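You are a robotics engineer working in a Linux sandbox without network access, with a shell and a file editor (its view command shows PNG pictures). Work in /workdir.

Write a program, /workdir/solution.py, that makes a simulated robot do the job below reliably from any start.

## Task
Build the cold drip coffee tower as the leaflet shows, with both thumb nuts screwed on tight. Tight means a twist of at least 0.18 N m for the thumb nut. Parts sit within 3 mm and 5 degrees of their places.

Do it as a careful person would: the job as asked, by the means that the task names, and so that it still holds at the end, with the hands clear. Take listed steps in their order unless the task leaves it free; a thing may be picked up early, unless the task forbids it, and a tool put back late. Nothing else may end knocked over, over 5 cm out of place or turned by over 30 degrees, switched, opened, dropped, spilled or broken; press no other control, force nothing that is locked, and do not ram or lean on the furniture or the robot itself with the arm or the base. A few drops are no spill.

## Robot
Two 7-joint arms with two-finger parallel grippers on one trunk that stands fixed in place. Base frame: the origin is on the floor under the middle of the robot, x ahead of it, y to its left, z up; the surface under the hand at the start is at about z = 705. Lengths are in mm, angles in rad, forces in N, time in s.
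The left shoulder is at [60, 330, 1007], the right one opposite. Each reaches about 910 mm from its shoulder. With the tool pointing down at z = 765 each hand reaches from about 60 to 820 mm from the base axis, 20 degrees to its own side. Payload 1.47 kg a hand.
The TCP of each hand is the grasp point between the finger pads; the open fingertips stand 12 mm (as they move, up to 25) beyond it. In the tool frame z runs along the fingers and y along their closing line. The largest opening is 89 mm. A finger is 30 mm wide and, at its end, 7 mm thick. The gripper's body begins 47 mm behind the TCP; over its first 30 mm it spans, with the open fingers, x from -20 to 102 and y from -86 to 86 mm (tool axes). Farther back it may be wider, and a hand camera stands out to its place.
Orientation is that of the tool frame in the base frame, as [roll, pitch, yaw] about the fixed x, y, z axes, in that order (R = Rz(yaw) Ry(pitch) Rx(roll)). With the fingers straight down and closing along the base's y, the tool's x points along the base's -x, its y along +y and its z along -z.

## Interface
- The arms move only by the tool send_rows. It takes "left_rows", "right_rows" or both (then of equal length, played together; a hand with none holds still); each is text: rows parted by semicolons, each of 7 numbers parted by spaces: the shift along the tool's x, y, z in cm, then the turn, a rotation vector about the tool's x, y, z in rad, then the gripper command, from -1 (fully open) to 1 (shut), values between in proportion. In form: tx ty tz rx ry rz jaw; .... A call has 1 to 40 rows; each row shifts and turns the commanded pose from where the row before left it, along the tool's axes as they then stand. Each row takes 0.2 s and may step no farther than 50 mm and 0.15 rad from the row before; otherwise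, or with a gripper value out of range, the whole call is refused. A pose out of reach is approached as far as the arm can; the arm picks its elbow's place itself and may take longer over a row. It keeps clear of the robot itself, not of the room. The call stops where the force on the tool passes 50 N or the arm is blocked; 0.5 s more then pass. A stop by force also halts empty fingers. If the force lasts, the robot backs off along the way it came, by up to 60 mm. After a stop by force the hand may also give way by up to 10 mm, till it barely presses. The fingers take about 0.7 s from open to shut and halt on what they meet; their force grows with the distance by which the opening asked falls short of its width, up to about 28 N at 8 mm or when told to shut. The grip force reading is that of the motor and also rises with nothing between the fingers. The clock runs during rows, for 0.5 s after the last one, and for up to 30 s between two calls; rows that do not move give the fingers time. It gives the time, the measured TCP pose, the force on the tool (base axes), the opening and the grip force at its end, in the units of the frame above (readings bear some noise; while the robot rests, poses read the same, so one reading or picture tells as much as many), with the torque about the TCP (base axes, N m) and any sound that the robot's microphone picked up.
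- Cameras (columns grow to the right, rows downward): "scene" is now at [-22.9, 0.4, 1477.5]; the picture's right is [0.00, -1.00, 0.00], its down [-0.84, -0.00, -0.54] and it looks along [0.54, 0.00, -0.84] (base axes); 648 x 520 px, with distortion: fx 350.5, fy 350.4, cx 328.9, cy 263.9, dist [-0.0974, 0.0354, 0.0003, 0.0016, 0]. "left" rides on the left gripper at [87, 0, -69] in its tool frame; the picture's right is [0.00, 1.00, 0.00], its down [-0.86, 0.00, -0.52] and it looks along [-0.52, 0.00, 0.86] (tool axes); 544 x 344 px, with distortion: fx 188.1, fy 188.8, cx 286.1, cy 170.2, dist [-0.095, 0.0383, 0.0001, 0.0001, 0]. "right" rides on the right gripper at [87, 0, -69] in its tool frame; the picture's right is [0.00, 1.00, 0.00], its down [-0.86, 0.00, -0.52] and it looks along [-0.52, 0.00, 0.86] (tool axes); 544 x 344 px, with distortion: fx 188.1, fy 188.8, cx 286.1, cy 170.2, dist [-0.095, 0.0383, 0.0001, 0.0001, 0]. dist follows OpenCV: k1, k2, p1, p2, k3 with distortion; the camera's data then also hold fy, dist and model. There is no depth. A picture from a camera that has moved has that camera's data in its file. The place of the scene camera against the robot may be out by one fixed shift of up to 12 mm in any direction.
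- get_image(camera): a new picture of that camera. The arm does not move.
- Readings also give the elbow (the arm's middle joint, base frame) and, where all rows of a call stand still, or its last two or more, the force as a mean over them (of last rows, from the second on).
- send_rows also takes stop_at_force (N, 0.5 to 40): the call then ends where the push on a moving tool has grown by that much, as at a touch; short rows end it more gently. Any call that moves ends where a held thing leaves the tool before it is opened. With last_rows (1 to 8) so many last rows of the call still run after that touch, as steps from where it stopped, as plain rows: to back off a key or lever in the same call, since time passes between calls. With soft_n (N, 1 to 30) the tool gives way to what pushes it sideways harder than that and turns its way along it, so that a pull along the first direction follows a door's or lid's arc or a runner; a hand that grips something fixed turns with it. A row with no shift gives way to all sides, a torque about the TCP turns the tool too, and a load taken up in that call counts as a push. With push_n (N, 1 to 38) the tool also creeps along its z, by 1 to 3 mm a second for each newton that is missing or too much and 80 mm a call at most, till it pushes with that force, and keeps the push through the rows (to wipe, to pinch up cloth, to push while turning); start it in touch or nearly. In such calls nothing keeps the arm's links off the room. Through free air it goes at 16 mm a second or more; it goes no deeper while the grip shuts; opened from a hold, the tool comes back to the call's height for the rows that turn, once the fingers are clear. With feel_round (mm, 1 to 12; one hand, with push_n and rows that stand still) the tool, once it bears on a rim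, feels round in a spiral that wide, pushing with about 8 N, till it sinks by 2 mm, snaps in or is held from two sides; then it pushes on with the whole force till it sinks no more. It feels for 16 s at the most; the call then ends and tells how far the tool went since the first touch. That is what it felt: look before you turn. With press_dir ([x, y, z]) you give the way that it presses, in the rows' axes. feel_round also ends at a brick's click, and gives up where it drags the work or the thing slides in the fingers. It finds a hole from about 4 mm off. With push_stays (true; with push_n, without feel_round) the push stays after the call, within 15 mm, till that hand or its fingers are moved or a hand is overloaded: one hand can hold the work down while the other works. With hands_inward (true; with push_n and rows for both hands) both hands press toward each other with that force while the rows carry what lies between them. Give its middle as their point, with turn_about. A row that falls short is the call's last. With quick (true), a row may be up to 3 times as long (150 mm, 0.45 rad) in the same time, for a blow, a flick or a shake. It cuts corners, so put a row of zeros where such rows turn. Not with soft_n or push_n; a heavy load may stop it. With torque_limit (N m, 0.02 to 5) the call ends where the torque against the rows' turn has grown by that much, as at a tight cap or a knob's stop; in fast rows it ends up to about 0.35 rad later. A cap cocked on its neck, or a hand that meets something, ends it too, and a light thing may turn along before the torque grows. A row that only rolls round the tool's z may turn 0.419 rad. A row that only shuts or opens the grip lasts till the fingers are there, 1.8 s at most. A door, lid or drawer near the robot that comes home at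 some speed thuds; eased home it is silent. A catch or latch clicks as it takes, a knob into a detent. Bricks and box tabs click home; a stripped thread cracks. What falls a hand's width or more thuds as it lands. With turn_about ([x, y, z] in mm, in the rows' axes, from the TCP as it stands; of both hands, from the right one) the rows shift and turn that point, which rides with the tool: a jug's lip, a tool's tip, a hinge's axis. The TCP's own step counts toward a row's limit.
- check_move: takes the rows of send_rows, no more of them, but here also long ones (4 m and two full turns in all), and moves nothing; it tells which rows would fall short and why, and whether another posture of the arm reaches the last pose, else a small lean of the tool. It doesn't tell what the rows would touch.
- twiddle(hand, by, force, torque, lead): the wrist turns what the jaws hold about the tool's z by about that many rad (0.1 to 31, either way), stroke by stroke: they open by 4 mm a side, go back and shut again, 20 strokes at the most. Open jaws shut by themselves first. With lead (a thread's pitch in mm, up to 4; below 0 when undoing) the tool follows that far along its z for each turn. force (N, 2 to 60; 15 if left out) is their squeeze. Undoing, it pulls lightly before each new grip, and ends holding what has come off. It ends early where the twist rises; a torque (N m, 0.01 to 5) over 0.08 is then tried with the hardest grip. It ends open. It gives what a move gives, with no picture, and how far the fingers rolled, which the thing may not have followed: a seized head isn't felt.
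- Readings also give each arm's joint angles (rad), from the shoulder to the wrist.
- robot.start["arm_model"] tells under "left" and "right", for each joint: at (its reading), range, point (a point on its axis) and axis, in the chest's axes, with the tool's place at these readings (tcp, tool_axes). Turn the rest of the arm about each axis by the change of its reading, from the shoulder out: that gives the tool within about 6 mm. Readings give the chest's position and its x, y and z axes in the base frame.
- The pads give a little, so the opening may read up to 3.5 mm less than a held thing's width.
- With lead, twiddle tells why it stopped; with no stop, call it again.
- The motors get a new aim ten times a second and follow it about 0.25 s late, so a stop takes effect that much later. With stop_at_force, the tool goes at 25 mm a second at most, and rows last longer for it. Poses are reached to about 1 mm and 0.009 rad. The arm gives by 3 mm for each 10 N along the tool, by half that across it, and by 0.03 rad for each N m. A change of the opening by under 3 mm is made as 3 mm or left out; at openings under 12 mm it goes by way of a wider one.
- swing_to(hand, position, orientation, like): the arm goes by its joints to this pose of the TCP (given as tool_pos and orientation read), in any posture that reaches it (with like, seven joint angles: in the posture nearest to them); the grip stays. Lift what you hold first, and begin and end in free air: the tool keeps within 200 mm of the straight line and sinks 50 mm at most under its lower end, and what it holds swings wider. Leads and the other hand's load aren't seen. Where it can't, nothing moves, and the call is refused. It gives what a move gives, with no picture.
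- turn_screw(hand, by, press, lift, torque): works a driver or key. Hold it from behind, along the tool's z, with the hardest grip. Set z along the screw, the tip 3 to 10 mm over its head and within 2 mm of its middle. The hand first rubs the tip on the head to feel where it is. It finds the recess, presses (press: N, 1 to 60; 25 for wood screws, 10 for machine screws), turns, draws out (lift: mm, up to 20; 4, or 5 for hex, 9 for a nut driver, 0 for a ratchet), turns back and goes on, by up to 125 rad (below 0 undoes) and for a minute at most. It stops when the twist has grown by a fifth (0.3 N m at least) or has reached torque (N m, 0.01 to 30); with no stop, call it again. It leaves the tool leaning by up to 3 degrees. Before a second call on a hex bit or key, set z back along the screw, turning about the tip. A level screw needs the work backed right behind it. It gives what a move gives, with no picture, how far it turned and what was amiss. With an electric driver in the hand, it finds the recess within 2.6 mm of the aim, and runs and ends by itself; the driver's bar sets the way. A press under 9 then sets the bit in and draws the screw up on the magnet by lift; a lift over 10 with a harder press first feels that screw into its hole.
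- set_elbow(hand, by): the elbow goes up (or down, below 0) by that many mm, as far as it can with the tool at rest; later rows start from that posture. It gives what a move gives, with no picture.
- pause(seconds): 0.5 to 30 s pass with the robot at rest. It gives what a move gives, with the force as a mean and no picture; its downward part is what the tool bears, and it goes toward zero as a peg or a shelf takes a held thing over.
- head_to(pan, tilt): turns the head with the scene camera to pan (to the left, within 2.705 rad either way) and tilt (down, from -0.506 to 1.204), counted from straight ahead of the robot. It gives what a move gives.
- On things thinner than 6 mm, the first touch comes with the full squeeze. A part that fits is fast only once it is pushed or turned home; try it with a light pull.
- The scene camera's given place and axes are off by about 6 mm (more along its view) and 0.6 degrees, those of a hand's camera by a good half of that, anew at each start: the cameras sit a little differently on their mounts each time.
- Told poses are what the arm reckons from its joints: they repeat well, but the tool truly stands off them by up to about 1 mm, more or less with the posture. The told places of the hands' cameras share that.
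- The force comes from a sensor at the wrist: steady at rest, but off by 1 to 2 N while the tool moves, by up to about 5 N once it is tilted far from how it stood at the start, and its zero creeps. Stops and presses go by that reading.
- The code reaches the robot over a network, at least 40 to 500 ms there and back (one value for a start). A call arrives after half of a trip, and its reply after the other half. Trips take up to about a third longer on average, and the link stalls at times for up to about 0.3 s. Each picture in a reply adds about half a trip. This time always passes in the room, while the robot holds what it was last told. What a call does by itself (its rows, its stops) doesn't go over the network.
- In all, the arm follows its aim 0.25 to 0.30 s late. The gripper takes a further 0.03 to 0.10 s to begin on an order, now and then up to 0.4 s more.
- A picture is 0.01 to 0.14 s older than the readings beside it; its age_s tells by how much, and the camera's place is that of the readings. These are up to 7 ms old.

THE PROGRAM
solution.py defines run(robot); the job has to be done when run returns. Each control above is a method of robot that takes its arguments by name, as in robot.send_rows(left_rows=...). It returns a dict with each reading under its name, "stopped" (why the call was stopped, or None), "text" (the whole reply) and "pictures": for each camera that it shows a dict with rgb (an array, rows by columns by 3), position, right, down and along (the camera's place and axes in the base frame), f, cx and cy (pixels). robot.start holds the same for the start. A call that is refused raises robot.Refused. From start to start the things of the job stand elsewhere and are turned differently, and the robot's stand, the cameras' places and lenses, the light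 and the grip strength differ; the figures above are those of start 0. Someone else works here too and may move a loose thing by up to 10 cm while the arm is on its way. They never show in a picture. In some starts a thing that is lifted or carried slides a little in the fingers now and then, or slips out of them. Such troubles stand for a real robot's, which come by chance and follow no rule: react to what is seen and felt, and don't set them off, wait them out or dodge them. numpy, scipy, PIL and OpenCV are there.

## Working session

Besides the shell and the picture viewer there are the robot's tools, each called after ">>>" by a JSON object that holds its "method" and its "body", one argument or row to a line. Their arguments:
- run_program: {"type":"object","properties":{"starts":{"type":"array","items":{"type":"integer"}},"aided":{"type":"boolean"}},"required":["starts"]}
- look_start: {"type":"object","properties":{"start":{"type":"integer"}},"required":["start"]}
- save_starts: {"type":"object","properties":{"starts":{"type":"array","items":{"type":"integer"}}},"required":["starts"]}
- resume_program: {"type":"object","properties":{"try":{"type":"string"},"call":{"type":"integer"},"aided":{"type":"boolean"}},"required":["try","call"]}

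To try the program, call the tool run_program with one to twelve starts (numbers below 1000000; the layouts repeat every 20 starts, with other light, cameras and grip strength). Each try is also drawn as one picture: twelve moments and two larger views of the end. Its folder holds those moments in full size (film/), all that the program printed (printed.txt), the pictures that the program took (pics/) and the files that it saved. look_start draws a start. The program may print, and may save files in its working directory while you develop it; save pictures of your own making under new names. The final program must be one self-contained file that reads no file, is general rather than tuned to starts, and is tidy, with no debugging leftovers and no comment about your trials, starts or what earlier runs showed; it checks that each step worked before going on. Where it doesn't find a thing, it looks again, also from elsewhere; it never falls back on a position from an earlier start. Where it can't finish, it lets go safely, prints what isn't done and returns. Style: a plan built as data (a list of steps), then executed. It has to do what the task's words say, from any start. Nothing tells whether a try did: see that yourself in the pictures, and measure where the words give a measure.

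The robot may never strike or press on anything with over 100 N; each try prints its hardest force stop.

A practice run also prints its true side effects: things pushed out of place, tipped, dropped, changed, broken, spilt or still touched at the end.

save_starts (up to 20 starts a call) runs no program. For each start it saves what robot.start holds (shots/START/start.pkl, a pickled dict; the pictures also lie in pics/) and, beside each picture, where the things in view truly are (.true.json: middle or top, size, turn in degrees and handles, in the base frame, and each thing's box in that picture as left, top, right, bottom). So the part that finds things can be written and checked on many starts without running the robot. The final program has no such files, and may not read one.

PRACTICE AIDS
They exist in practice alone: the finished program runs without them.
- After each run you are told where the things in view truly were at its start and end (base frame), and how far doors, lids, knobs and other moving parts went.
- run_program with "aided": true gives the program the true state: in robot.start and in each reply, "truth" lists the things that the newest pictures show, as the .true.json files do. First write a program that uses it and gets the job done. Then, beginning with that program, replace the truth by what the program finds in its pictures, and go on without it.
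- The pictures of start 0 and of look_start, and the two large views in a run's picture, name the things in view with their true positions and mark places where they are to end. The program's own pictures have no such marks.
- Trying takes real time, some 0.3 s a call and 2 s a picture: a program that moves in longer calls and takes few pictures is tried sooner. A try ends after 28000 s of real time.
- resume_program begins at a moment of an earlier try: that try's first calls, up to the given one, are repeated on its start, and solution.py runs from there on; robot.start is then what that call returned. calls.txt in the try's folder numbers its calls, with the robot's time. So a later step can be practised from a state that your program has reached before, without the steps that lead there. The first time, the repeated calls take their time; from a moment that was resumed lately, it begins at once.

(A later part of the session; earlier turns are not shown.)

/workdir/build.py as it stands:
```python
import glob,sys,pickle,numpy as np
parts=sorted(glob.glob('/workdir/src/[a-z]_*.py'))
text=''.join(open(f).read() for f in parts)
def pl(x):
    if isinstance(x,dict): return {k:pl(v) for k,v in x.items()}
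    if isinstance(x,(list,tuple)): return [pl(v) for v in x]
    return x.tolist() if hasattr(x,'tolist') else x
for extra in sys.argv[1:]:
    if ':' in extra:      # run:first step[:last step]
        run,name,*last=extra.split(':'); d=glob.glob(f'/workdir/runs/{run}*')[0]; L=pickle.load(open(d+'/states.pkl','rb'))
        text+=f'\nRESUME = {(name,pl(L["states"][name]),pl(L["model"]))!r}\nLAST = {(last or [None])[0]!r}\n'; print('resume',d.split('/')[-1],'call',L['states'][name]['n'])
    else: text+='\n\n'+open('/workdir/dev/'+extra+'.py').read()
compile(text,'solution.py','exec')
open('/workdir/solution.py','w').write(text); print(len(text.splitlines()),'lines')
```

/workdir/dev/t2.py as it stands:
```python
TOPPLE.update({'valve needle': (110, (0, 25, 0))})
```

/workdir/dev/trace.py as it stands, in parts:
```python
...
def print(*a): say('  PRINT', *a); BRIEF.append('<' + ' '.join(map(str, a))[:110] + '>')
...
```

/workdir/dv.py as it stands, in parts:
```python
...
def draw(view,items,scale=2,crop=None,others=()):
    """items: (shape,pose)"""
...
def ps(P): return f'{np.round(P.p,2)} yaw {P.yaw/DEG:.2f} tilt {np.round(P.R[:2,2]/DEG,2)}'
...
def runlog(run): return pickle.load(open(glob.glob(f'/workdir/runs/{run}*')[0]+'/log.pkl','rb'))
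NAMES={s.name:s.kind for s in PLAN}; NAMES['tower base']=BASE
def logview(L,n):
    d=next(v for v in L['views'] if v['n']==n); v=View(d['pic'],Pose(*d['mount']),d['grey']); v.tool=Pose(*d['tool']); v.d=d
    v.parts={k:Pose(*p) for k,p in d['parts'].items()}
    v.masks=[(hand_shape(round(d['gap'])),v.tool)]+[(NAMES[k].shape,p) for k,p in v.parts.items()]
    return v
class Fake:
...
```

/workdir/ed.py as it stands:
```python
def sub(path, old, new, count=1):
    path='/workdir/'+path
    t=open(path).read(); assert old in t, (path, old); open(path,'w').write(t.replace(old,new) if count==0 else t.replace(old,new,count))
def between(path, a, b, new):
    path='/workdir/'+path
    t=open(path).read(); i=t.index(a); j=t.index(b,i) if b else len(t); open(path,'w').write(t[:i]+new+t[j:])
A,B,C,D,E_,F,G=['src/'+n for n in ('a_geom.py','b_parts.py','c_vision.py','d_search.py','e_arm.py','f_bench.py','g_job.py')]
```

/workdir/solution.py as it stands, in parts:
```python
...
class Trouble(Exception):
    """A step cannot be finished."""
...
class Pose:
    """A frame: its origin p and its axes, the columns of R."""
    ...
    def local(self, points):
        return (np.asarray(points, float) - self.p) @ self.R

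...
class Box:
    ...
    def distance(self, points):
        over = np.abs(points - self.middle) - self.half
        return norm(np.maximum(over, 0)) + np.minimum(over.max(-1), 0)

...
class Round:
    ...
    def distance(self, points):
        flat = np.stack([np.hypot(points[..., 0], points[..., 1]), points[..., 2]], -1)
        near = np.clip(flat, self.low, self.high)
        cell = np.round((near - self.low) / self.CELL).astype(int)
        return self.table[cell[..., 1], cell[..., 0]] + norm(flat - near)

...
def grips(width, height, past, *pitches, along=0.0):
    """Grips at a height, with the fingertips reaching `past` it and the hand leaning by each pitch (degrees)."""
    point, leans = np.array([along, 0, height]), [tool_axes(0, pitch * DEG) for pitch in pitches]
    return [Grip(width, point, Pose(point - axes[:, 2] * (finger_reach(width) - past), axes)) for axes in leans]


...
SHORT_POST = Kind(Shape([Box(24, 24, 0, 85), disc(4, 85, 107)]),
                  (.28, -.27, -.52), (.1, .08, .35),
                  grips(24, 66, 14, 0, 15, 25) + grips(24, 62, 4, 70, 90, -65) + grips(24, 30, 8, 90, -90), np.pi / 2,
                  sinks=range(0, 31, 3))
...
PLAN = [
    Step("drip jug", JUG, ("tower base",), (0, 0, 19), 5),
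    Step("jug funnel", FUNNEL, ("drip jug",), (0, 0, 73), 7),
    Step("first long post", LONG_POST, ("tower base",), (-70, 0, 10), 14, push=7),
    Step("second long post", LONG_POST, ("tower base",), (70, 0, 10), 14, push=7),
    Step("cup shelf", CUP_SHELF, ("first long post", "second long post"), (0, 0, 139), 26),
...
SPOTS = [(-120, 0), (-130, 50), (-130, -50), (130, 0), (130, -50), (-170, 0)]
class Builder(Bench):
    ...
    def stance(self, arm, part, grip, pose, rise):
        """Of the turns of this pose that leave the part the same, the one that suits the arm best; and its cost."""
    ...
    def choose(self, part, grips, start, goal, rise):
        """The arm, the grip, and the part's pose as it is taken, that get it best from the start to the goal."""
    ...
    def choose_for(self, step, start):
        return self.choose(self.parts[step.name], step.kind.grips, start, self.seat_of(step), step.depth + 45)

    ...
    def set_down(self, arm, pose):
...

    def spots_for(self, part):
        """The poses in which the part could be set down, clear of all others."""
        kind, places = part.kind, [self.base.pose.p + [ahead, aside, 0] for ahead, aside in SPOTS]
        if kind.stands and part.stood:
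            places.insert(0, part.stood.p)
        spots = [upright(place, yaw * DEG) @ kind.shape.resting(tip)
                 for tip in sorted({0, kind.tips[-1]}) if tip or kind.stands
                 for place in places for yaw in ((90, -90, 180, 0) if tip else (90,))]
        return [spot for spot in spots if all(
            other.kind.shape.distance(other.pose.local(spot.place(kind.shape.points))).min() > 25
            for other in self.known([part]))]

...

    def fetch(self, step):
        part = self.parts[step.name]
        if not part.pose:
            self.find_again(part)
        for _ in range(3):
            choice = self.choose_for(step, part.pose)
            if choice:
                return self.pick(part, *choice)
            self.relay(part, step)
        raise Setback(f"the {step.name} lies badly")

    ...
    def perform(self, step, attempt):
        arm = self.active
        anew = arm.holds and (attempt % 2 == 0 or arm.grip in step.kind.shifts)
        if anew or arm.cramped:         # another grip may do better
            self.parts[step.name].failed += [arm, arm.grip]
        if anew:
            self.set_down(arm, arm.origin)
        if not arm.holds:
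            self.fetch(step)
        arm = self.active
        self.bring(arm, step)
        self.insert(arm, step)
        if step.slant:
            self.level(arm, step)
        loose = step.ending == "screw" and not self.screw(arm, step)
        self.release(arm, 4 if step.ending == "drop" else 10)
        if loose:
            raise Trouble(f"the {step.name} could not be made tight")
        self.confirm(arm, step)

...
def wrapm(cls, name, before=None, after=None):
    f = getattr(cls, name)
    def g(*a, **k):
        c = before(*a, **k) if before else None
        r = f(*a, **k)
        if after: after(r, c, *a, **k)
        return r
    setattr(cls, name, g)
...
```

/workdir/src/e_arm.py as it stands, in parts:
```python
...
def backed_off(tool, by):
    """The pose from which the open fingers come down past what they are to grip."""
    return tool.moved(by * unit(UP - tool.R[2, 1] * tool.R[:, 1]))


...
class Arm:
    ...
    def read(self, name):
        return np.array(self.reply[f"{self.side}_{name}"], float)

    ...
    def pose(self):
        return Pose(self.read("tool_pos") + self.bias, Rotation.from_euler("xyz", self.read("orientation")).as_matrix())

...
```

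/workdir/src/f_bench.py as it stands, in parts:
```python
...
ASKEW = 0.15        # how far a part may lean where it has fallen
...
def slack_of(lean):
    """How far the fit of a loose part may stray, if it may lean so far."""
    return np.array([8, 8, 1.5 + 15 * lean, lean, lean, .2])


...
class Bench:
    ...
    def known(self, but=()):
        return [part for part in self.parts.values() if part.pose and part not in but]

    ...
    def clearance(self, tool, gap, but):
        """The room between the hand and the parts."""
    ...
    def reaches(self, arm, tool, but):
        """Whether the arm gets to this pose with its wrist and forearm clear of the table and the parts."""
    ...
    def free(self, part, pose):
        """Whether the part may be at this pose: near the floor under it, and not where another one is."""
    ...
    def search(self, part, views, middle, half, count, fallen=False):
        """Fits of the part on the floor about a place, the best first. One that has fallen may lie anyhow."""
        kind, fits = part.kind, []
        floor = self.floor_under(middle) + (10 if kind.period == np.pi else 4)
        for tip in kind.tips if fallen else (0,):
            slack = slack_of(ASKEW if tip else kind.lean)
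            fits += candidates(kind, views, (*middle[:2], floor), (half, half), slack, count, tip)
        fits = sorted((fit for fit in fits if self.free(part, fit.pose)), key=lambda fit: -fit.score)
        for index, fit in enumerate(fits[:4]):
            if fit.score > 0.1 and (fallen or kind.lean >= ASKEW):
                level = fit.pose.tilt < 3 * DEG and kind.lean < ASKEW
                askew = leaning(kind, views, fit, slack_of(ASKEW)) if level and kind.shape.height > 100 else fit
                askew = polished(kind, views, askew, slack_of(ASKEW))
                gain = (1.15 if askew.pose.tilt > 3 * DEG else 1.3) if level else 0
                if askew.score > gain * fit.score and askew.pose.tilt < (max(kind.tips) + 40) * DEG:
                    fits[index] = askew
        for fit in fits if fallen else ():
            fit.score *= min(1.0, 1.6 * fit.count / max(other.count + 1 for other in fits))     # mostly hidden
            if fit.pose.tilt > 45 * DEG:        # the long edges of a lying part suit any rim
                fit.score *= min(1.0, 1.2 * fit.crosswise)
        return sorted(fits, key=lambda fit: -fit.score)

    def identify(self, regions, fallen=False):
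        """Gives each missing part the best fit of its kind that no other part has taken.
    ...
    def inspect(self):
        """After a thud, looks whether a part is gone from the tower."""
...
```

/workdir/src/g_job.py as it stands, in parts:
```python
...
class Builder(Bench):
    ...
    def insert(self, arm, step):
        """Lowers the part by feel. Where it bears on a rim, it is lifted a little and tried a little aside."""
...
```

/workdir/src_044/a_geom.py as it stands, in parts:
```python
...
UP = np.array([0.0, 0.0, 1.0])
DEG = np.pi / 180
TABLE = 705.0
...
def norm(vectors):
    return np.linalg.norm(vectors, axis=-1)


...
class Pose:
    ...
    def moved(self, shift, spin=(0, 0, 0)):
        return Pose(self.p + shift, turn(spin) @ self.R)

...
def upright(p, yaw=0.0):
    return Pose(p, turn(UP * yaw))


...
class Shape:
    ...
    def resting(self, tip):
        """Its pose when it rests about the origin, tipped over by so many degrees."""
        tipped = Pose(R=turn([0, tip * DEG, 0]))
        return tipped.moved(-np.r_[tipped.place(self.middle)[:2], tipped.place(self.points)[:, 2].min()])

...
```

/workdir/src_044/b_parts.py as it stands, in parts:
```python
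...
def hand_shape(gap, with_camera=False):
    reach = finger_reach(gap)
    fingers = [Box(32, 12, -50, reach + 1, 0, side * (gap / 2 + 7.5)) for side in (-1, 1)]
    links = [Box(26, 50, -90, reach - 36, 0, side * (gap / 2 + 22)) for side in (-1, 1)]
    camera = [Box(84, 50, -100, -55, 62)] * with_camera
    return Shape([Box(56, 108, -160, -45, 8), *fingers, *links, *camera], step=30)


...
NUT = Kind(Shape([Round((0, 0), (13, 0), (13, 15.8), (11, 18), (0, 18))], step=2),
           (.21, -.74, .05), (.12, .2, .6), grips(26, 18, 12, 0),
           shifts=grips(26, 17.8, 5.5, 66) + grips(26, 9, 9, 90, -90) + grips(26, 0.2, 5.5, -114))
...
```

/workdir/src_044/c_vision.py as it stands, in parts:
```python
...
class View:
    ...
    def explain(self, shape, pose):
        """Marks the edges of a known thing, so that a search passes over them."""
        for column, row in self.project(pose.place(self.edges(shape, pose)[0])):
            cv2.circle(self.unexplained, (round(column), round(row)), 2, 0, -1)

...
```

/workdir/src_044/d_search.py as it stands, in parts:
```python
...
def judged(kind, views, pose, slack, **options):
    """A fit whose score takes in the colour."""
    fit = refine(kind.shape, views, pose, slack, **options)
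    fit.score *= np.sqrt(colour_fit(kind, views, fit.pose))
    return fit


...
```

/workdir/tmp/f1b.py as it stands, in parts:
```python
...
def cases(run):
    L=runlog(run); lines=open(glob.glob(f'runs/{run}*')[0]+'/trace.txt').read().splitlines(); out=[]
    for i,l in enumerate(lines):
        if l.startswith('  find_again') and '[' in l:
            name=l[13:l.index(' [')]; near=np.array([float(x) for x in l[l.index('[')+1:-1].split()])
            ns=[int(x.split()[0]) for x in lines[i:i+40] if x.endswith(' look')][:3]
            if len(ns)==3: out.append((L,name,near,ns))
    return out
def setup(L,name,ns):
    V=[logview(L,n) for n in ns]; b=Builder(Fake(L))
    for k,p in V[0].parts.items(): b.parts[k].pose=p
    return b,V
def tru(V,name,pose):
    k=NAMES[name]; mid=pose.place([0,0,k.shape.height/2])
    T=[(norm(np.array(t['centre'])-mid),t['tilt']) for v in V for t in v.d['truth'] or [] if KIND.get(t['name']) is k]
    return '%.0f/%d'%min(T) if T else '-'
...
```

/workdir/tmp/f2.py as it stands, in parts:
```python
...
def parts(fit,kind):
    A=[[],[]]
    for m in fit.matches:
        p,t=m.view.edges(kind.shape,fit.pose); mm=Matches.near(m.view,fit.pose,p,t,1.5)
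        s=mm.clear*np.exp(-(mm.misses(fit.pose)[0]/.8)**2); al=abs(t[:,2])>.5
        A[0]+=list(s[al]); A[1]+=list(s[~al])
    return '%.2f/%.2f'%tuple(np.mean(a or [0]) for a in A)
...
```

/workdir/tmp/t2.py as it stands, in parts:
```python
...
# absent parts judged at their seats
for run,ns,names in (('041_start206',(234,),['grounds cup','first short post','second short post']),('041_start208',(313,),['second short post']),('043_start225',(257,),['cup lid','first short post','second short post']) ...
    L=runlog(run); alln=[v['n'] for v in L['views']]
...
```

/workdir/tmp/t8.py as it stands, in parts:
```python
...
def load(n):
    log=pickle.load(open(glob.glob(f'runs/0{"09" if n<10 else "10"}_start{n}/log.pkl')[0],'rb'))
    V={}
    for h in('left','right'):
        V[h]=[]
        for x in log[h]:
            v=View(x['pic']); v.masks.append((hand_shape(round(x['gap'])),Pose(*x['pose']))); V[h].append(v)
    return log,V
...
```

View /workdir/tmp/o.png

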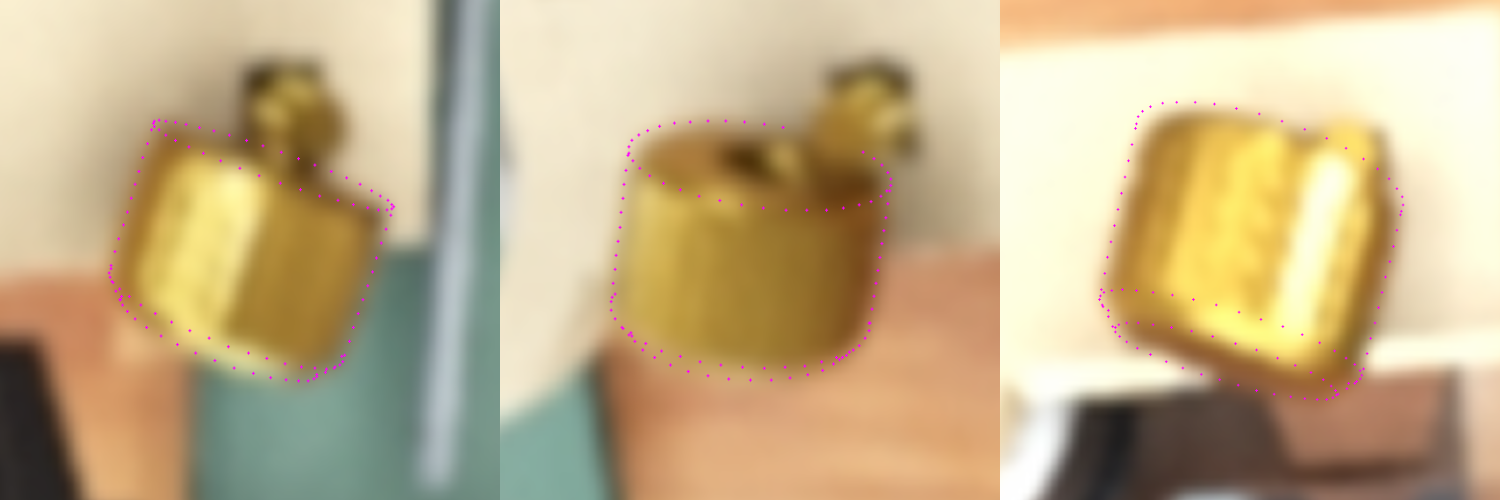

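```bash
cd /workdir && cat > tmp/e61.py <<'EOF'
import sys; sys.path.insert(0,'/workdir')
from ed import *
sub(F,'''        fits = sorted((fit for fit in fits if self.free(part, fit.pose)), key=lambda fit: -fit.score)
        for index''','''        fits = [fit for fit in fits if self.free(part, fit.pose)]
        if fallen and fits and kind is NUT:     # its outline from above hardly tells which way it lies
            place = (*max(fits, key=lambda fit: fit.score).pose.place(kind.shape.middle)[:2], floor)
            lying = [upright(place, yaw * DEG) @ kind.shape.resting(90) for yaw in range(0, 360, 20)]
            fits += [judged(kind, views, pose, slack_of(ASKEW)) for pose in lying]
        fits.sort(key=lambda fit: -fit.score)
        for index''')
EOF
python3 tmp/e61.py; sed -i 's/^for run,ns,names in (/for run,ns,names in () and (/' tmp/t2.py; python3 tmp/t2.py; cat > tmp/f1c.py <<'EOF'
exec(open('/workdir/tmp/f1b.py').read().split("if __name__")[0])
for run in sys.argv[1:]:
    for L,name,near,ns in cases(run):
        if 'nut' not in name: continue
        b,V=setup(L,name,ns); t0=time.time(); [v.explain(q.kind.shape,q.pose) for v in V for q in b.known()]
        F=b.search(b.parts[name],V,np.r_[near[:2],TABLE],200,4,True)
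        print(run[-3:],f'{time.time()-t0:3.0f}s',' | '.join(f'{f.score:.2f} t{f.pose.tilt/DEG:.0f} y{np.arctan2(f.pose.R[1,2],f.pose.R[0,2])/DEG:.0f} d{norm((f.pose.place(NAMES[name].shape.middle)-near)[:2]):.0f} e{tru(V,name,f.pose)}' for f in F[:3]),flush=True)
EOF
R="044_start241 043_start232 043_start235 043_start239 042_start229 041_start208 037_start143 038_start143 036_start143"; (SRC=src_044 python3 tmp/f1c.py $R > tmp/s1.txt 2>&1 &); python3 tmp/f1c.py $R; sleep 5; echo OLD; cat tmp/s1.txt
```

```text
963.3733410889013 705.2473935935774
(array([ 565.73, -158.49,  976.85]), np.float64(90.96386775359476), np.float64(0.40743306257344536))
0.41 319 [ 565.73 -158.49  976.85] [-0.97  0.26 -0.02]
0.37 322 [ 566.32 -158.76  976.57] [ 0.96 -0.28 -0.02]
0.37 322 [ 566.25 -158.78  976.6 ] [ 0.95 -0.3  -0.03]
0.26 309 [ 566.8  -159.86  976.08] [-0.16 -0.99 -0.04]
0.24 319 [ 567.45 -160.67  978.48] [-0.04 -1.   -0.  ]
direct None
[452.8  -97.38 705.25] yaw 90.00 tilt [0. 0.] ('right', 1, '[ 549.16 -154.58  994.33] yaw 164.15 tilt [23.76 -4.77]')
241  12s 0.44 t0 y116 d84 e- | 0.41 t105 y33 d83 e- | 0.40 t102 y35 d82 e-
241   8s 0.39 t86 y122 d192 e- | 0.39 t85 y117 d191 e- | 0.39 t87 y121 d192 e-
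241   9s 0.44 t97 y125 d5 e- | 0.43 t97 y128 d4 e- | 0.43 t97 y129 d5 e-
232   8s 0.45 t0 y-78 d2 e- | 0.42 t100 y42 d2 e- | 0.42 t98 y111 d1 e-
235   9s 0.41 t6 y145 d2 e- | 0.37 t100 y-151 d2 e- | 0.36 t100 y-141 d1 e-
239   9s 0.44 t100 y61 d84 e- | 0.41 t95 y110 d84 e- | 0.39 t0 y-177 d83 e-
239   9s 0.43 t0 y175 d1 e- | 0.41 t101 y-126 d1 e- | 0.40 t90 y45 d1 e-
239   9s 0.42 t0 y28 d1 e- | 0.39 t100 y31 d1 e- | 0.38 t101 y18 d2 e-
229   8s 0.38 t0 y-175 d71 e- | 0.37 t101 y4 d71 e- | 0.36 t100 y133 d70 e-
229   9s 0.41 t0 y50 d2 e- | 0.36 t100 y39 d2 e- | 0.35 t92 y136 d1 e-
208  10s 0.39 t0 y179 d1 e- | 0.35 t97 y-145 d1 e- | 0.34 t97 y38 d1 e-
143   8s 0.46 t0 y-179 d24 e1/180 | 0.39 t104 y47 d25 e2/180 | 0.37 t108 y-46 d25 e1/180
143   7s 0.47 t92 y92 d5 e5/90 | 0.47 t92 y92 d5 e5/90 | 0.46 t92 y91 d5 e5/90
143   9s 0.41 t0 y19 d6 e82/90 | 0.37 t98 y108 d6 e81/90 | 0.36 t99 y105 d6 e81/90
143  10s 0.48 t0 y179 d25 e2/180 | 0.40 t109 y-150 d25 e2/180 | 0.39 t107 y-40 d25 e6/180
143  10s 0.45 t11 y-133 d6 e3/0 | 0.35 t97 y-153 d5 e3/0 | 0.34 t92 y42 d6 e5/0
143  10s 0.42 t0 y-173 d24 e1/180 | 0.38 t109 y139 d24 e2/180 | 0.38 t108 y139 d24 e2/180
143  10s 0.13 t100 y152 d155 e297/180 | 0.12 t93 y177 d216 e343/180 | 0.11 t92 y10 d150 e288/180
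143  12s 0.13 t100 y152 d155 e297/180 | 0.12 t93 y177 d216 e343/180 | 0.11 t92 y10 d150 e288/180
143  14s 0.13 t100 y152 d155 e297/180 | 0.12 t93 y177 d216 e343/180 | 0.11 t92 y10 d150 e288/180
143   9s 0.38 t0 y-115 d6 e400/180 | 0.34 t102 y-145 d6 e400/180 | 0.34 t100 y-149 d6 e400/180
143  11s 0.44 t89 y-94 d92 e30/37 | 0.41 t79 y-133 d87 e4/37 | 0.41 t87 y-175 d89 e7/37
143  10s 0.49 t86 y-98 d92 e29/37 | 0.49 t86 y-98 d92 e30/37 | 0.39 t95 y93 d87 e8/37
143  13s 0.51 t86 y-97 d93 e35/37 | 0.49 t98 y87 d93 e34/37 | 0.49 t98 y87 d92 e31/37
143  12s 0.52 t87 y-95 d95 e44/37 | 0.51 t86 y-96 d92 e31/37 | 0.50 t86 y-95 d92 e31/37
143   9s 0.27 t78 y-136 d88 e3/37 | 0.27 t78 y-135 d87 e6/37 | 0.26 t91 y165 d87 e3/37
OLD
241  10s 0.44 t0 y116 d84 e- | 0.41 t105 y33 d83 e- | 0.38 t95 y134 d86 e-
241   8s 0.39 t87 y121 d192 e- | 0.37 t93 y-53 d191 e- | 0.27 t13 y-7 d194 e-
241   8s 0.43 t97 y129 d5 e- | 0.38 t84 y-46 d5 e- | 0.32 t8 y-70 d5 e-
232   9s 0.45 t0 y-78 d2 e- | 0.42 t100 y44 d2 e- | 0.39 t104 y-32 d1 e-
235   6s 0.41 t6 y145 d2 e- | 0.11 t102 y-80 d17 e- | 0.07 t0 y-1 d117 e-
239   8s 0.44 t99 y60 d84 e- | 0.41 t97 y115 d84 e- | 0.39 t0 y-177 d83 e-
239  10s 0.43 t0 y175 d1 e- | 0.40 t102 y-135 d1 e- | 0.39 t91 y43 d1 e-
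239  12s 0.42 t0 y28 d1 e- | 0.39 t106 y-17 d1 e- | 0.39 t100 y31 d1 e-
229   7s 0.38 t0 y-175 d71 e- | 0.15 t24 y40 d114 e- | 0.10 t93 y-88 d157 e-
229  10s 0.41 t0 y50 d2 e- | 0.35 t102 y-152 d2 e- | 0.34 t96 y-46 d1 e-
208   9s 0.39 t0 y179 d1 e- | 0.35 t100 y-144 d1 e- | 0.34 t97 y38 d1 e-
143   9s 0.46 t0 y-179 d24 e1/180 | 0.41 t112 y121 d25 e2/180 | 0.37 t108 y-46 d25 e1/180
143   7s 0.47 t92 y92 d5 e5/90 | 0.43 t91 y-90 d4 e5/90 | 0.36 t12 y-117 d5 e9/90
143   9s 0.41 t0 y19 d6 e82/90 | 0.34 t98 y-49 d5 e80/90 | 0.33 t101 y46 d6 e82/90
143   8s 0.48 t0 y179 d25 e2/180 | 0.40 t109 y-150 d25 e2/180 | 0.38 t111 y44 d25 e4/180
143   9s 0.45 t11 y-133 d6 e3/0 | 0.34 t100 y-140 d6 e4/0 | 0.34 t93 y37 d6 e5/0
143  10s 0.42 t0 y-173 d24 e1/180 | 0.38 t108 y139 d24 e2/180 | 0.37 t112 y-134 d26 e1/180
143   8s 0.12 t93 y177 d216 e343/180 | 0.11 t81 y-68 d151 e294/180 | 0.09 t88 y-169 d208 e333/180
143   8s 0.12 t93 y177 d216 e343/180 | 0.11 t81 y-68 d151 e294/180 | 0.09 t88 y-169 d208 e333/180
143   7s 0.12 t93 y177 d216 e343/180 | 0.11 t81 y-68 d151 e294/180 | 0.09 t88 y-169 d208 e333/180
143   9s 0.38 t0 y-115 d6 e400/180 | 0.34 t102 y-145 d6 e400/180 | 0.32 t98 y44 d7 e400/180
143  11s 0.47 t99 y89 d93 e36/37 | 0.43 t37 y-86 d88 e9/37 | 0.41 t79 y-133 d87 e4/37
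143  11s 0.49 t99 y89 d93 e35/37 | 0.49 t86 y-98 d92 e29/37 | 0.37 t105 y0 d86 e3/37
143  11s 0.50 t86 y-97 d93 e34/37 | 0.50 t98 y87 d92 e33/37 | 0.49 t98 y87 d92 e31/37
143  10s 0.52 t87 y-95 d95 e44/37 | 0.50 t99 y85 d93 e36/37 | 0.45 t37 y-82 d89 e11/37
143  11s 0.31 t35 y-76 d90 e17/37 | 0.28 t100 y83 d92 e36/37 | 0.27 t78 y-136 d88 e4/37
```

```bash
cd /workdir && python3 build.py trace "044_start248:flask shelf:flask shelf" && cat >> solution.py <<'EOF'
_w = Builder.work_through
def _wt(b, plan):
    b.active.alarmed = True; b.active.grip = SHORT_POST.grips[0]; b.inspect(); _w(b, plan[:11])
Builder.work_through = _wt
LAST = None
RESUME = ("first short post", *RESUME[1:])
EOF
tail -8 solution.py | cut -c1-150
```

```text
resume 044_start248 call 337
1710 lines
RESUME = ('flask shelf', {'n': 337, 'active': 'right', 'arms': [{'mount': [[-3.2022668583892515, -2.0650805549577482, -5.183370538709384], [[0.9999860
LAST = 'flask shelf'
_w = Builder.work_through
def _wt(b, plan):
    b.active.alarmed = True; b.active.grip = SHORT_POST.grips[0]; b.inspect(); _w(b, plan[:11])
Builder.work_through = _wt
LAST = None
RESUME = ("first short post", *RESUME[1:])
```

>>> {"method": "resume_program", "body": {
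  "try": "044_start248",
  "call": 337
}}

```text
start 248: the program ran to its end; ended at 794 s after 45 calls; force stops 0; side effects: none; picture: runs/045_start248/film.png
truly, at the start (base frame, mm): tower base middle [425.0, -81.0, 717.0], turned -88.0 degrees; long post middle [479.0, -272.0, 792.0], turned -83.0 degrees; short post middle [495.0, -411.0, 762.0], turned -83.0 degrees; long post middle [487.0, -342.0, 792.0], turned -83.0 degrees; short post middle [503.0, -481.0, 762.0], turned -83.0 degrees; drip jug middle [489.0, 109.0, 749.0], turned -84.0 degrees; jug funnel middle [306.0, 96.0, 719.0], turned -84.0 degrees; cup shelf middle [278.0, -229.0, 721.0], turned 94.0 degrees; grounds cup middle [481.0, 211.0, 741.0], turned -84.0 degrees; sieve disc middle [379.0, 250.0, 734.0], turned -84.0 degrees; cup lid middle [295.0, 191.0, 719.0], turned -84.0 degrees; flask shelf middle [407.0, -346.0, 723.0], turned -83.0 degrees; water flask middle [466.0, 312.0, 761.0], turned -84.0 degrees; valve needle middle [393.0, 152.0, 775.0], turned -84.0 degrees; flask lid middle [285.0, 285.0, 719.0], turned -84.0 degrees; thumb nut middle [339.0, -495.0, 718.0], turned -83.0 degrees
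truly, at the end (base frame, mm): tower base middle [425.0, -81.0, 717.0], turned -88.0 degrees; long post middle [422.0, -11.0, 797.0], turned 2.0 degrees; short post middle [422.0, -10.0, 919.0], turned 2.0 degrees; long post middle [427.0, -151.0, 798.0], turned 92.0 degrees; short post middle [434.0, -455.0, 721.0], turned -71.0 degrees; drip jug middle [426.0, -81.0, 763.0], turned 129.0 degrees; jug funnel middle [426.0, -81.0, 806.0], turned -82.0 degrees; cup shelf middle [425.0, -81.0, 860.0], turned 92.0 degrees; grounds cup middle [425.0, -80.0, 868.0], turned -51.0 degrees; cup lid middle [426.0, -80.0, 903.0], turned -157.0 degrees; flask shelf middle [405.0, -346.0, 723.0], turned -82.0 degrees; water flask middle [466.0, 312.0, 761.0], turned -84.0 degrees; valve needle middle [393.0, 152.0, 775.0], turned -84.0 degrees; flask lid middle [285.0, 285.0, 719.0], turned -84.0 degrees; thumb nut middle [339.0, -495.0, 718.0], turned -83.0 degrees; thumb nut middle [418.0, -489.0, 718.0], turned -78.0 degrees
<the first short post is gone from the tower>, <Stopped: the first short post is out of reach. Not in place: first short post, flask shelf, first thumb nut, s>
```

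```bash
cd /workdir; grep -v -E "^   [0-9]+ " runs/045_start248/trace.txt | cut -c1-170; cat > tmp/p5.py <<'EOF'
exec(open('/workdir/dv.py').read())
L=runlog('045_start248'); V=[logview(L,v['n']) for v in L['views'][-3:]]; b=Builder(Fake(L))
for k,p in V[0].parts.items(): b.parts[k].pose=p; b.parts[k].placed=bool(norm((p.p-V[0].parts['tower base'].p)[:2])<75)
part=b.parts['first short post']; b.identify([(V,np.array([434,-455,TABLE]),200)],True); print(ps(part.pose),part.middle)
pickle.dump({p.name:(p.pose.p,p.pose.R,p.placed) for p in b.known()},open('tmp/st248.pkl','wb'))
cv2.imwrite('tmp/o.png',np.hstack([cv2.resize(draw(v,[(SHORT_POST.shape,part.pose)],5,50),(500,500)) for v in V]))
arm=b.arms[1]
for i,g in enumerate([*part.kind.grips,*part.kind.shifts]):
    for spin in range(0,360,90):
        tool=part.pose@upright((0,0,0),spin*DEG)@g.tool
        low=tool.place(hand_shape(round(g.width),True).points)[:,2].min()
        if low>700: print(i,spin,f'low {low:.0f}',[round(min(b.clearance(backed_off(tool,up),g.width+sp,[part]) for up in (0,25,50,80,150,220)),1) for sp in (14,6,0)],[b.reaches(arm,tool.moved(UP*u),[part]) for u in (0,80)],tool.p)
EOF
python3 tmp/p5.py; sed -n 1,66p src/b_parts.py
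```

```text
  PRINT the first short post is gone from the tower
== first short post at call 346
  find_again first short post [ 428.2 -150.9  919.1]
  found again [ 384.1 -475.   720.8] y-125.4 t[53.5 20.4] tilt 91 true None
  PRINT Stopped: the first short post is out of reach. Not in place: first short post, flask shelf, first thumb nut, second thumb nut, water flask, valve needle, flask li
[ 384.17 -474.89  720.51] yaw -116.23 tilt [53.54 20.4 ] [ 434.16 -455.84  719.74]
3 0 low 709 [np.float64(-5.2), np.float64(-5.5), np.float64(-2.5)] [True, True] [ 448.98 -449.91  739.23]
4 0 low 714 [np.float64(-5.2), np.float64(-5.5), np.float64(-2.5)] [True, True] [ 442.28 -452.44  740.6 ]
5 180 low 708 [np.float64(-5.4), np.float64(-5.5), np.float64(-2.5)] [True, True] [ 450.55 -449.32  738.51]
6 0 low 711 [np.float64(-5.5), np.float64(-5.6), np.float64(-5.5)] [True, True] [ 412.35 -463.91  737.06]
7 180 low 711 [np.float64(-5.5), np.float64(-5.6), np.float64(-5.5)] [True, True] [ 412.35 -463.91  737.06]


# ---------------------------------------------------------------- the hand and the parts

def finger_reach(gap):
    """How far the fingertips stand beyond the TCP."""
    return 25 - 13 * (max(gap - 22, 0) / 67) ** 2


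@cache
def hand_shape(gap, with_camera=False):
    reach = finger_reach(gap)
    fingers = [Box(32, 12, -50, reach + 1, 0, side * (gap / 2 + 7.5)) for side in (-1, 1)]
    links = [Box(26, 50, -90, reach - 36, 0, side * (gap / 2 + 22)) for side in (-1, 1)]
    camera = [Box(84, 50, -100, -55, 62)] * with_camera
    return Shape([Box(56, 108, -160, -45, 8), *fingers, *links, *camera], step=30)


@dataclass(eq=False)
class Grip:
    width: float
    point: np.ndarray       # where the pads take the part,
    tool: Pose              # and the tool's pose, both in the part's frame


def grips(width, height, past, *pitches, along=0.0):
    """Grips at a height, with the fingertips reaching `past` it and the hand leaning by each pitch (degrees)."""
    point, leans = np.array([along, 0, height]), [tool_axes(0, pitch * DEG) for pitch in pitches]
    return [Grip(width, point, Pose(point - axes[:, 2] * (finger_reach(width) - past), axes)) for axes in leans]


@dataclass(eq=False)
class Kind:
    """What is known of a sort of part. Its origin is the middle of its underside."""
    shape: Shape
    tone: tuple             # mean and spread of red/green, blue/green and lightness, against the base's grey
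    spread: tuple
    grips: list             # the best first; those from the side serve for a part that has toppled
    period: float = 0.0     # the turn that leaves it the same; 0 if it is round
    lean: float = 0.002     # how far it may lean where it is laid out
    tips: tuple = (0, 90)   # the tilts at which it can come to rest (degrees); it is laid down at the last
    stands: bool = True     # whether it can be stood on the bare table
    shifts: tuple = ()      # grips that serve only to lay it somewhere else
    sinks: tuple = (0, 3, 6, 9)     # the slides down the pads that the hand's camera can tell apart


def shelf(outer, inner, hole):
    return Shape([Box(176, 32, 0, 12), disc(outer, 0, 12)],
                 [disc(inner, 0, 12), Box(hole, hole, 0, 12, -70), Box(hole, hole, 0, 12, 70)])


def stopper(flange, plug, mouth, hole):
    return Shape([Round((hole, 0), (plug, 0), (plug, 7), (flange, 7), (flange, 20), (mouth, 20), (hole, 7))])


BASE = Kind(Shape([Box(200, 124, 0, 24)],
                  [disc(42.5, 19, 24), Box(15.5, 15.5, 9, 24, -70), Box(15.5, 15.5, 9, 24, 70)]),
            (0, 0, 0), (.08, .08, .35), [], np.pi)
LONG_POST = Kind(Shape([Box(24, 24, 14, 139), Box(14.2, 14.2, 0, 164.5)]),
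                 (.33, -.28, -.42), (.1, .08, .35),
                 grips(24, 122, 14, 0, 15, 25) + grips(24, 120, 4, 70, 90, -65)
                 + grips(24, 90, 4, 70, -65) + grips(24, 45, 8, 90, -90),
                 np.pi / 2, .01, stands=False, sinks=range(0, 31, 3))
SHORT_POST = Kind(Shape([Box(24, 24, 0, 85), disc(4, 85, 107)]),
                  (.28, -.27, -.52), (.1, .08, .35),
                  grips(24, 66, 14, 0, 15, 25) + grips(24, 62, 4, 70, 90, -65) + grips(24, 30, 8, 90, -90), np.pi / 2,
```

View /workdir/tmp/o.png

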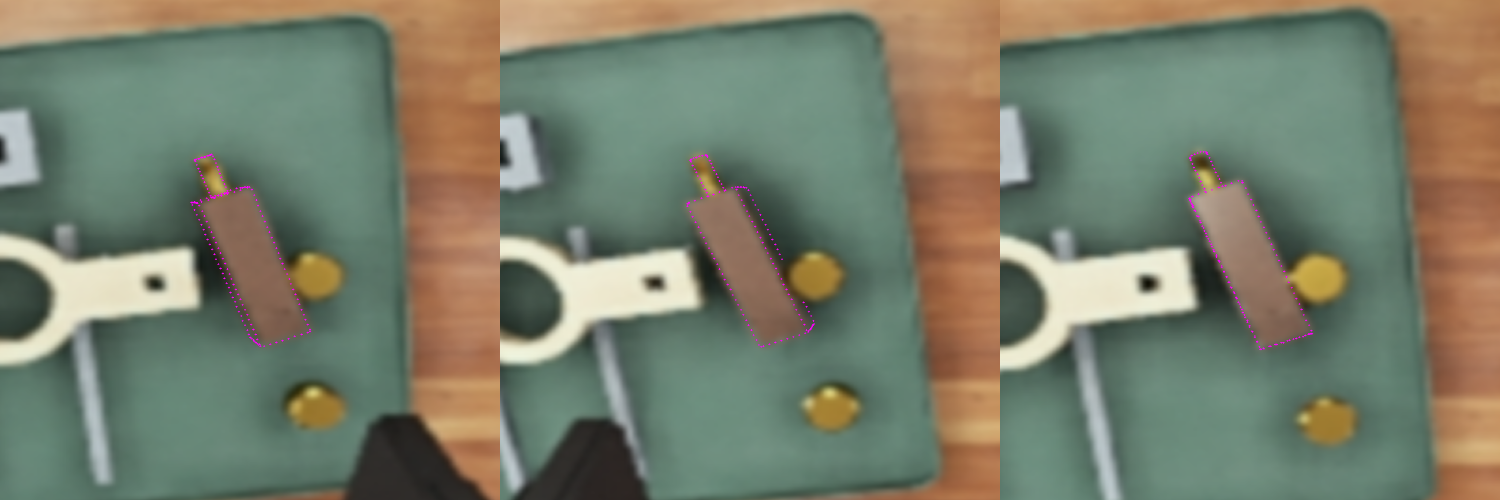

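```bash
cd /workdir && cat > tmp/e62.py <<'EOF'
import sys; sys.path.insert(0,'/workdir')
from ed import *
between(G,'    def spots_for(self, part):','    def fetch(self, step):','''    def gaps_to(self, part, pose):
        """How far the part, at this pose, is from each of the others."""
        points = pose.place(part.kind.shape.points)
        return {other: other.kind.shape.distance(other.pose.local(points)).min() for other in self.known([part])}

    def spots_for(self, part, tips):
        """The poses in which the part could be set down, so tipped, clear of all others."""
        kind, places = part.kind, [self.base.pose.p + [ahead, aside, 0] for ahead, aside in SPOTS]
        if kind.stands and part.stood:
            places.insert(0, part.stood.p)
        spots = [upright(place, yaw * DEG) @ kind.shape.resting(tip) for tip in tips if tip or kind.stands
                 for place in places for yaw in ((90, -90, 180, 0) if tip else (90,))]
        return [spot for spot in spots if min(self.gaps_to(part, spot).values()) > 25]

    def carry(self, part, spots):
        """Sets the part down at the first spot that a hand gets it to. Tells whether there was one."""
        for spot in spots:
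            choice = self.choose(part, [*part.kind.grips, *part.kind.shifts], part.pose, spot, 75)
            if choice:
                arm, grip, _ = choice
                put = self.stance(arm, part, grip, spot, 75)[1]
                self.pick(part, *choice)
                self.set_down(arm, put)
                return True
        return False

    def relay(self, part, step):
        """Sets a part down so that it can be taken to its place from there, or else so that it can be set down so.
        Where it is hemmed in, moves a neighbour instead."""
        grips, spots = [*part.kind.grips, *part.kind.shifts], self.spots_for(part, sorted({0, part.kind.tips[-1]}))
        good = [spot for spot in spots if self.choose_for(step, spot)]
        fair = (spot for spot in spots if any(self.choose(part, grips, spot, goal, 75) for goal in good[:2]))
        gaps = self.gaps_to(part, part.pose)
        close = [other for other in sorted(gaps, key=gaps.get) if gaps[other] < 22 and not other.placed]
        if not (self.carry(part, chain(good, fair)) or any(self.carry(one, self.spots_for(one, [0])) for one in close)):
            raise Trouble(f"the {step.name} is out of reach")

''')
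sub(G,'''        arm = self.active
        anew = arm.holds and (attempt % 2 == 0 or arm.grip in step.kind.shifts)
        if anew or arm.cramped:         # another grip may do better
            self.parts[step.name].failed += [arm, arm.grip]
''','''        arm, part = self.active, self.parts[step.name]
        anew = arm.holds and (attempt % 2 == 0 or arm.holds is not part or arm.grip in step.kind.shifts)
        if anew or arm.cramped:         # another grip may do better
            part.failed += [arm, arm.grip]
''')
EOF
python3 tmp/e62.py; awk 'length>120' src/*.py; cat > tmp/p6.py <<'EOF'
exec(open('/workdir/dv.py').read())
L=runlog('045_start248'); b=Builder(Fake(L))
for k,(p,R,pl) in pickle.load(open('tmp/st248.pkl','rb')).items(): b.parts[k].pose=b.parts[k].stood=Pose(p,R); b.parts[k].placed=pl
st=next(s for s in PLAN if s.name=='first short post')
def pick(part,arm,grip,taken): print('pick',part.name,arm.side,[*part.kind.grips,*part.kind.shifts].index(grip)); arm.holds=part
def sd(arm,put): print('put',ps(put)); arm.holds.pose=put; arm.holds=None
b.pick,b.set_down=pick,sd
b.parts[st.name].stood=upright((503.7,-480.8,709.4),0)
t0=time.time(); b.fetch(st); print(time.time()-t0)
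EOF
python3 tmp/p6.py; cat > tmp/tail248.txt <<'EOF'
_w = Builder.work_through
def _wt(b, plan):
    b.active.alarmed = True; b.active.grip = SHORT_POST.grips[0]; b.inspect(); _w(b, plan[:13])
Builder.work_through = _wt
LAST = None
RESUME = ("first short post", *RESUME[1:])
EOF
python3 build.py trace "044_start248:flask shelf:flask shelf" && cat tmp/tail248.txt >> solution.py
```

```text
pick flask shelf right 0
put [295.62 -31.39 704.99] yaw 90.00 tilt [0. 0.]
pick first short post right 3
29.936323642730713
resume 044_start248 call 337
1721 lines
```

```bash
cd /workdir && cat >> solution.py <<'EOF'
def _drift(b, arm, step):
    h = b.parts[step.onto[0]]; h.pose = h.pose.moved(np.array([2.4, -1.2, 0] if 'first' in step.name else [-1.5, 2.4, 0]))
wrapm(Builder, 'start_nut', _drift)
EOF
```

```text
(no output)
```

>>> {"method": "resume_program", "body": {
  "try": "044_start248",
  "call": 337
}}

```text
start 248: the program ran to its end; ended at 1563 s after 443 calls; force stops 0; side effects: none; picture: runs/046_start248/film.png
truly, at the start (base frame, mm): tower base middle [425.0, -81.0, 717.0], turned -88.0 degrees; long post middle [479.0, -272.0, 792.0], turned -83.0 degrees; short post middle [495.0, -411.0, 762.0], turned -83.0 degrees; long post middle [487.0, -342.0, 792.0], turned -83.0 degrees; short post middle [503.0, -481.0, 762.0], turned -83.0 degrees; drip jug middle [489.0, 109.0, 749.0], turned -84.0 degrees; jug funnel middle [306.0, 96.0, 719.0], turned -84.0 degrees; cup shelf middle [278.0, -229.0, 721.0], turned 94.0 degrees; grounds cup middle [481.0, 211.0, 741.0], turned -84.0 degrees; sieve disc middle [379.0, 250.0, 734.0], turned -84.0 degrees; cup lid middle [295.0, 191.0, 719.0], turned -84.0 degrees; flask shelf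 middle [407.0, -346.0, 723.0], turned -83.0 degrees; water flask middle [466.0, 312.0, 761.0], turned -84.0 degrees; valve needle middle [393.0, 152.0, 775.0], turned -84.0 degrees; flask lid middle [285.0, 285.0, 719.0], turned -84.0 degrees; thumb nut middle [339.0, -495.0, 718.0], turned -83.0 degrees
truly, at the end (base frame, mm): tower base middle [425.0, -81.0, 717.0], turned -88.0 degrees; long post middle [422.0, -11.0, 797.0], turned 1.0 degrees; short post middle [423.0, -10.0, 919.0], turned 0.0 degrees; long post middle [427.0, -150.0, 797.0], turned 92.0 degrees; short post middle [426.0, -150.0, 919.0], turned -88.0 degrees; drip jug middle [426.0, -81.0, 763.0], turned 129.0 degrees; jug funnel middle [426.0, -81.0, 806.0], turned -82.0 degrees; cup shelf middle [425.0, -81.0, 860.0], turned 92.0 degrees; grounds cup middle [426.0, -80.0, 868.0], turned -49.0 degrees; cup lid middle [426.0, -80.0, 903.0], turned -155.0 degrees; flask shelf middle [425.0, -80.0, 957.0], turned 92.0 degrees; water flask middle [466.0, 312.0, 761.0], turned -84.0 degrees; valve needle middle [393.0, 152.0, 775.0], turned -84.0 degrees; flask lid middle [285.0, 285.0, 719.0], turned -84.0 degrees; thumb nut middle [426.0, -150.0, 972.0], turned -55.0 degrees; thumb nut middle [423.0, -10.0, 972.0], turned -35.0 degrees
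<the first short post is gone from the tower>, set_down, first short post -0.5 x11, <flask shelf: the flask shelf was not where it had been>, flask shelf 3.8 x5, 0.25/18, first thumb nut 7.9 x2, 0.25/17, second thumb nut 6.9 x2, <The tower is built.>
```

```bash
cd /workdir; grep -v -E "^   [0-9]+ |held d|lined up|stays" runs/046_start248/trace.txt | cut -c1-130 | head -90
```

```text
  PRINT the first short post is gone from the tower
== first short post at call 346
  find_again first short post [ 428.2 -150.9  919.1]
  found again [ 384.1 -476.9  724.9] y-104.0 t[53.  21.4] tilt 94 true None
  pick flask shelf right grip 0 [ 407.5 -345.8  716.9] y-83.4 t[0.4 0.1] tilt 0
  track flask shelf moved [-1.4  0.2 -0.3] [ 406.2 -345.6  716.6] y-81.9 t[ 0.3 -0.4] true None
  track flask shelf moved [-0.1  0.2 -0.2] [ 406.  -345.4  716.5] y-81.9 t[ 0.1 -0.5] true None
  track flask shelf moved [-0.  0.  0.] [ 406.  -345.4  716.5] y-81.9 t[ 0.1 -0.5] true None
  set_down [295.6 -31.4 705. ] y90.0 t[0. 0.]
  lowered to 10.7 for -8 STOP
  pick first short post right grip 3 [ 384.1 -476.9  724.9] y-104.0 t[53.  21.4] tilt 94
  track first short post moved [-0.3  0.6 -0. ] [ 383.8 -476.4  724.9] y-117.2 t[53.1 21.1] true None
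  track first short post moved [-0.2  0.5 -0.2] [ 383.7 -475.8  724.7] y-128.2 t[53.3 20.7] true None
  track first short post moved [ 0.6  1.  -0.4] [ 384.2 -474.9  724.3] y-132.1 t[53.6 20.2] true None
  seat d [ 0.1 -0.8 -0. ] [ 428.  -152.3  865.8] y91.7 t[0. 0.] 
  seat d [ 0.2  0.1 -0. ] [ 428.2 -152.2  865.8] y91.8 t[0. 0.] 
  seat d [-0.1  0.1 -0. ] [ 428.1 -152.1  865.8] y91.9 t[0. 0.] 
  lowered to 13.6 for -5.0 STOP
  lowered to 13.8 for -5.0 STOP
  lowered to 13.0 for -5.0 STOP
  lowered to 13.8 for -5.0 STOP
  lowered to 13.3 for -5.0 STOP
  lowered to 13.2 for -5.0 STOP
  lowered to 13.9 for -5.0 STOP
  lowered to 12.1 for -5.0 STOP
  lowered to 13.8 for -5.0 STOP
  lowered to 14.0 for -5.0 STOP
  lowered to -0.5 for -5.0 STOP
  placed [ 428.3 -152.3  865.6] y92.7 t[-0.1 -0.1] off [ 0.2 -0.2 -0.2] [0.43] true None
== flask shelf at call 475
  pick flask shelf left grip 0 [296.6 -30.9 705. ] y-90.0 t[0. 0.] tilt 0
  track flask shelf moved [-1.8  5.8  0.8] [294.7 -25.1 705.8] y-90.1 t[ 0.1 -7.3] true None
  PRINT flask shelf: the flask shelf was not where it had been
  find_again flask shelf [294.7 -25.9 711.8]
  found again [293.9 -28.4 712.3] y89.9 t[ 7.1 -4.6] tilt 8 true None
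  pick flask shelf right grip 0 [293.9 -28.4 712.3] y89.9 t[ 7.1 -4.6] tilt 8
  track flask shelf moved [ 0.4 -0.1  0.3] [294.4 -28.5 712.5] y89.8 t[ 5.9 -4.8] true None
  track flask shelf moved [1.  0.  0.1] [295.4 -28.5 712.7] y89.7 t[ 1.5 -4.9] true None
  track flask shelf moved [ 0.3 -0.2 -0.3] [295.7 -28.7 712.3] y89.6 t[ 0.3 -4.5] true None
  seat d [-0.  0. -0.] [425.8 -81.6 950.4] y91.9 t[0. 0.] ['[ 428.3 -152.2  865.5] y92.7 t[-0.1 -0.1]', '[423.2 -11.3 865.3] y92.3
  seat d [-0.  -0.3  0. ] [425.8 -81.9 950.4] y91.9 t[0. 0.] ['[ 428.3 -152.1  865.4] y92.6 t[-0.2 -0.2]', '[423.  -11.8 865.4] y9
  seat d [0.  0.  0.1] [425.8 -81.9 950.5] y91.9 t[0. 0.] ['[ 428.3 -152.1  865.4] y92.6 t[-0.2 -0.2]', '[423.  -11.7 865.6] y92.0
  lowered to 25.5 for -5.0 STOP
  lowered to 15.6 for -5.0 STOP
  lowered to 15.5 for -5.0 STOP
  lowered to 15.6 for -5.0 STOP
  lowered to 3.8 for -5.0 STOP
  placed [426.1 -81.8 950.5] y92.0 t[-0.1  0. ] off [ 0.3  0.2 -0.1] [0.37] true None
== first thumb nut at call 544
  pick first thumb nut right grip 0 [ 339.6 -494.1  709.6] y-15.0 t[-0.  0.] tilt 0
  track first thumb nut moved [ 0.  -1.2 -0. ] [ 339.6 -495.2  709.5] y-15.0 t[-0.  0.] true None
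  track first thumb nut moved [-0.1 -0.2 -0. ] [ 339.4 -495.5  709.5] y-15.0 t[-0.  0.] true None
  track first thumb nut moved [-0.1 -0.1  0. ] [ 339.4 -495.6  709.6] y-15.0 t[-0.  0.] true None
  seat d [ 0.6 -0.   0. ] [ 428.7 -152.4  962.4] y92.6 t[0. 0.] 
  seat d [-0.5  0.9  0.1] [ 428.2 -151.5  962.5] y93.2 t[0. 0.] 
  seat d [-0.4 -0.1  0. ] [ 427.8 -151.7  962.5] y93.2 t[0. 0.] 
  lowered to 10.6 for -5.0 STOP
  lowered to 7.9 for -5.0 STOP
  placed [ 427.4 -151.2  962.6] y16.2 t[ 0. -0.] off [-2.8  1.7  0.1] [0.52] true None
== second thumb nut at call 663
  pick second thumb nut right grip 0 [ 418.8 -485.3  708.8] y-15.0 t[-0.  0.] tilt 0
  track second thumb nut moved [-0.6 -4.  -0. ] [ 418.2 -489.3  708.7] y-15.0 t[-0. -0.] true None
  track second thumb nut moved [-0.3 -0.2  0. ] [ 417.9 -489.5  708.8] y-15.0 t[-0.  0.] true None
  track second thumb nut moved [-0.2 -0.1  0.2] [ 417.7 -489.5  708.9] y-15.0 t[-0.  0.] true None
  seat d [ 0.1 -0.1 -0. ] [423.7 -11.6 962.6] y92.4 t[0. 0.] 
  seat d [ 0.1 -0.1 -0. ] [423.8 -11.7 962.5] y92.3 t[0. 0.] 
  seat d [-0.  -0.1  0. ] [423.8 -11.7 962.5] y92.2 t[0. 0.] 
  lowered to 10.1 for -5.0 STOP
  lowered to 6.9 for -5.0 STOP
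  placed [423.2 -11.1 962.7] y16.4 t[0. 0.] off [ 1.  -1.8  0.1] [0.58] true None
  PRINT The tower is built.
```

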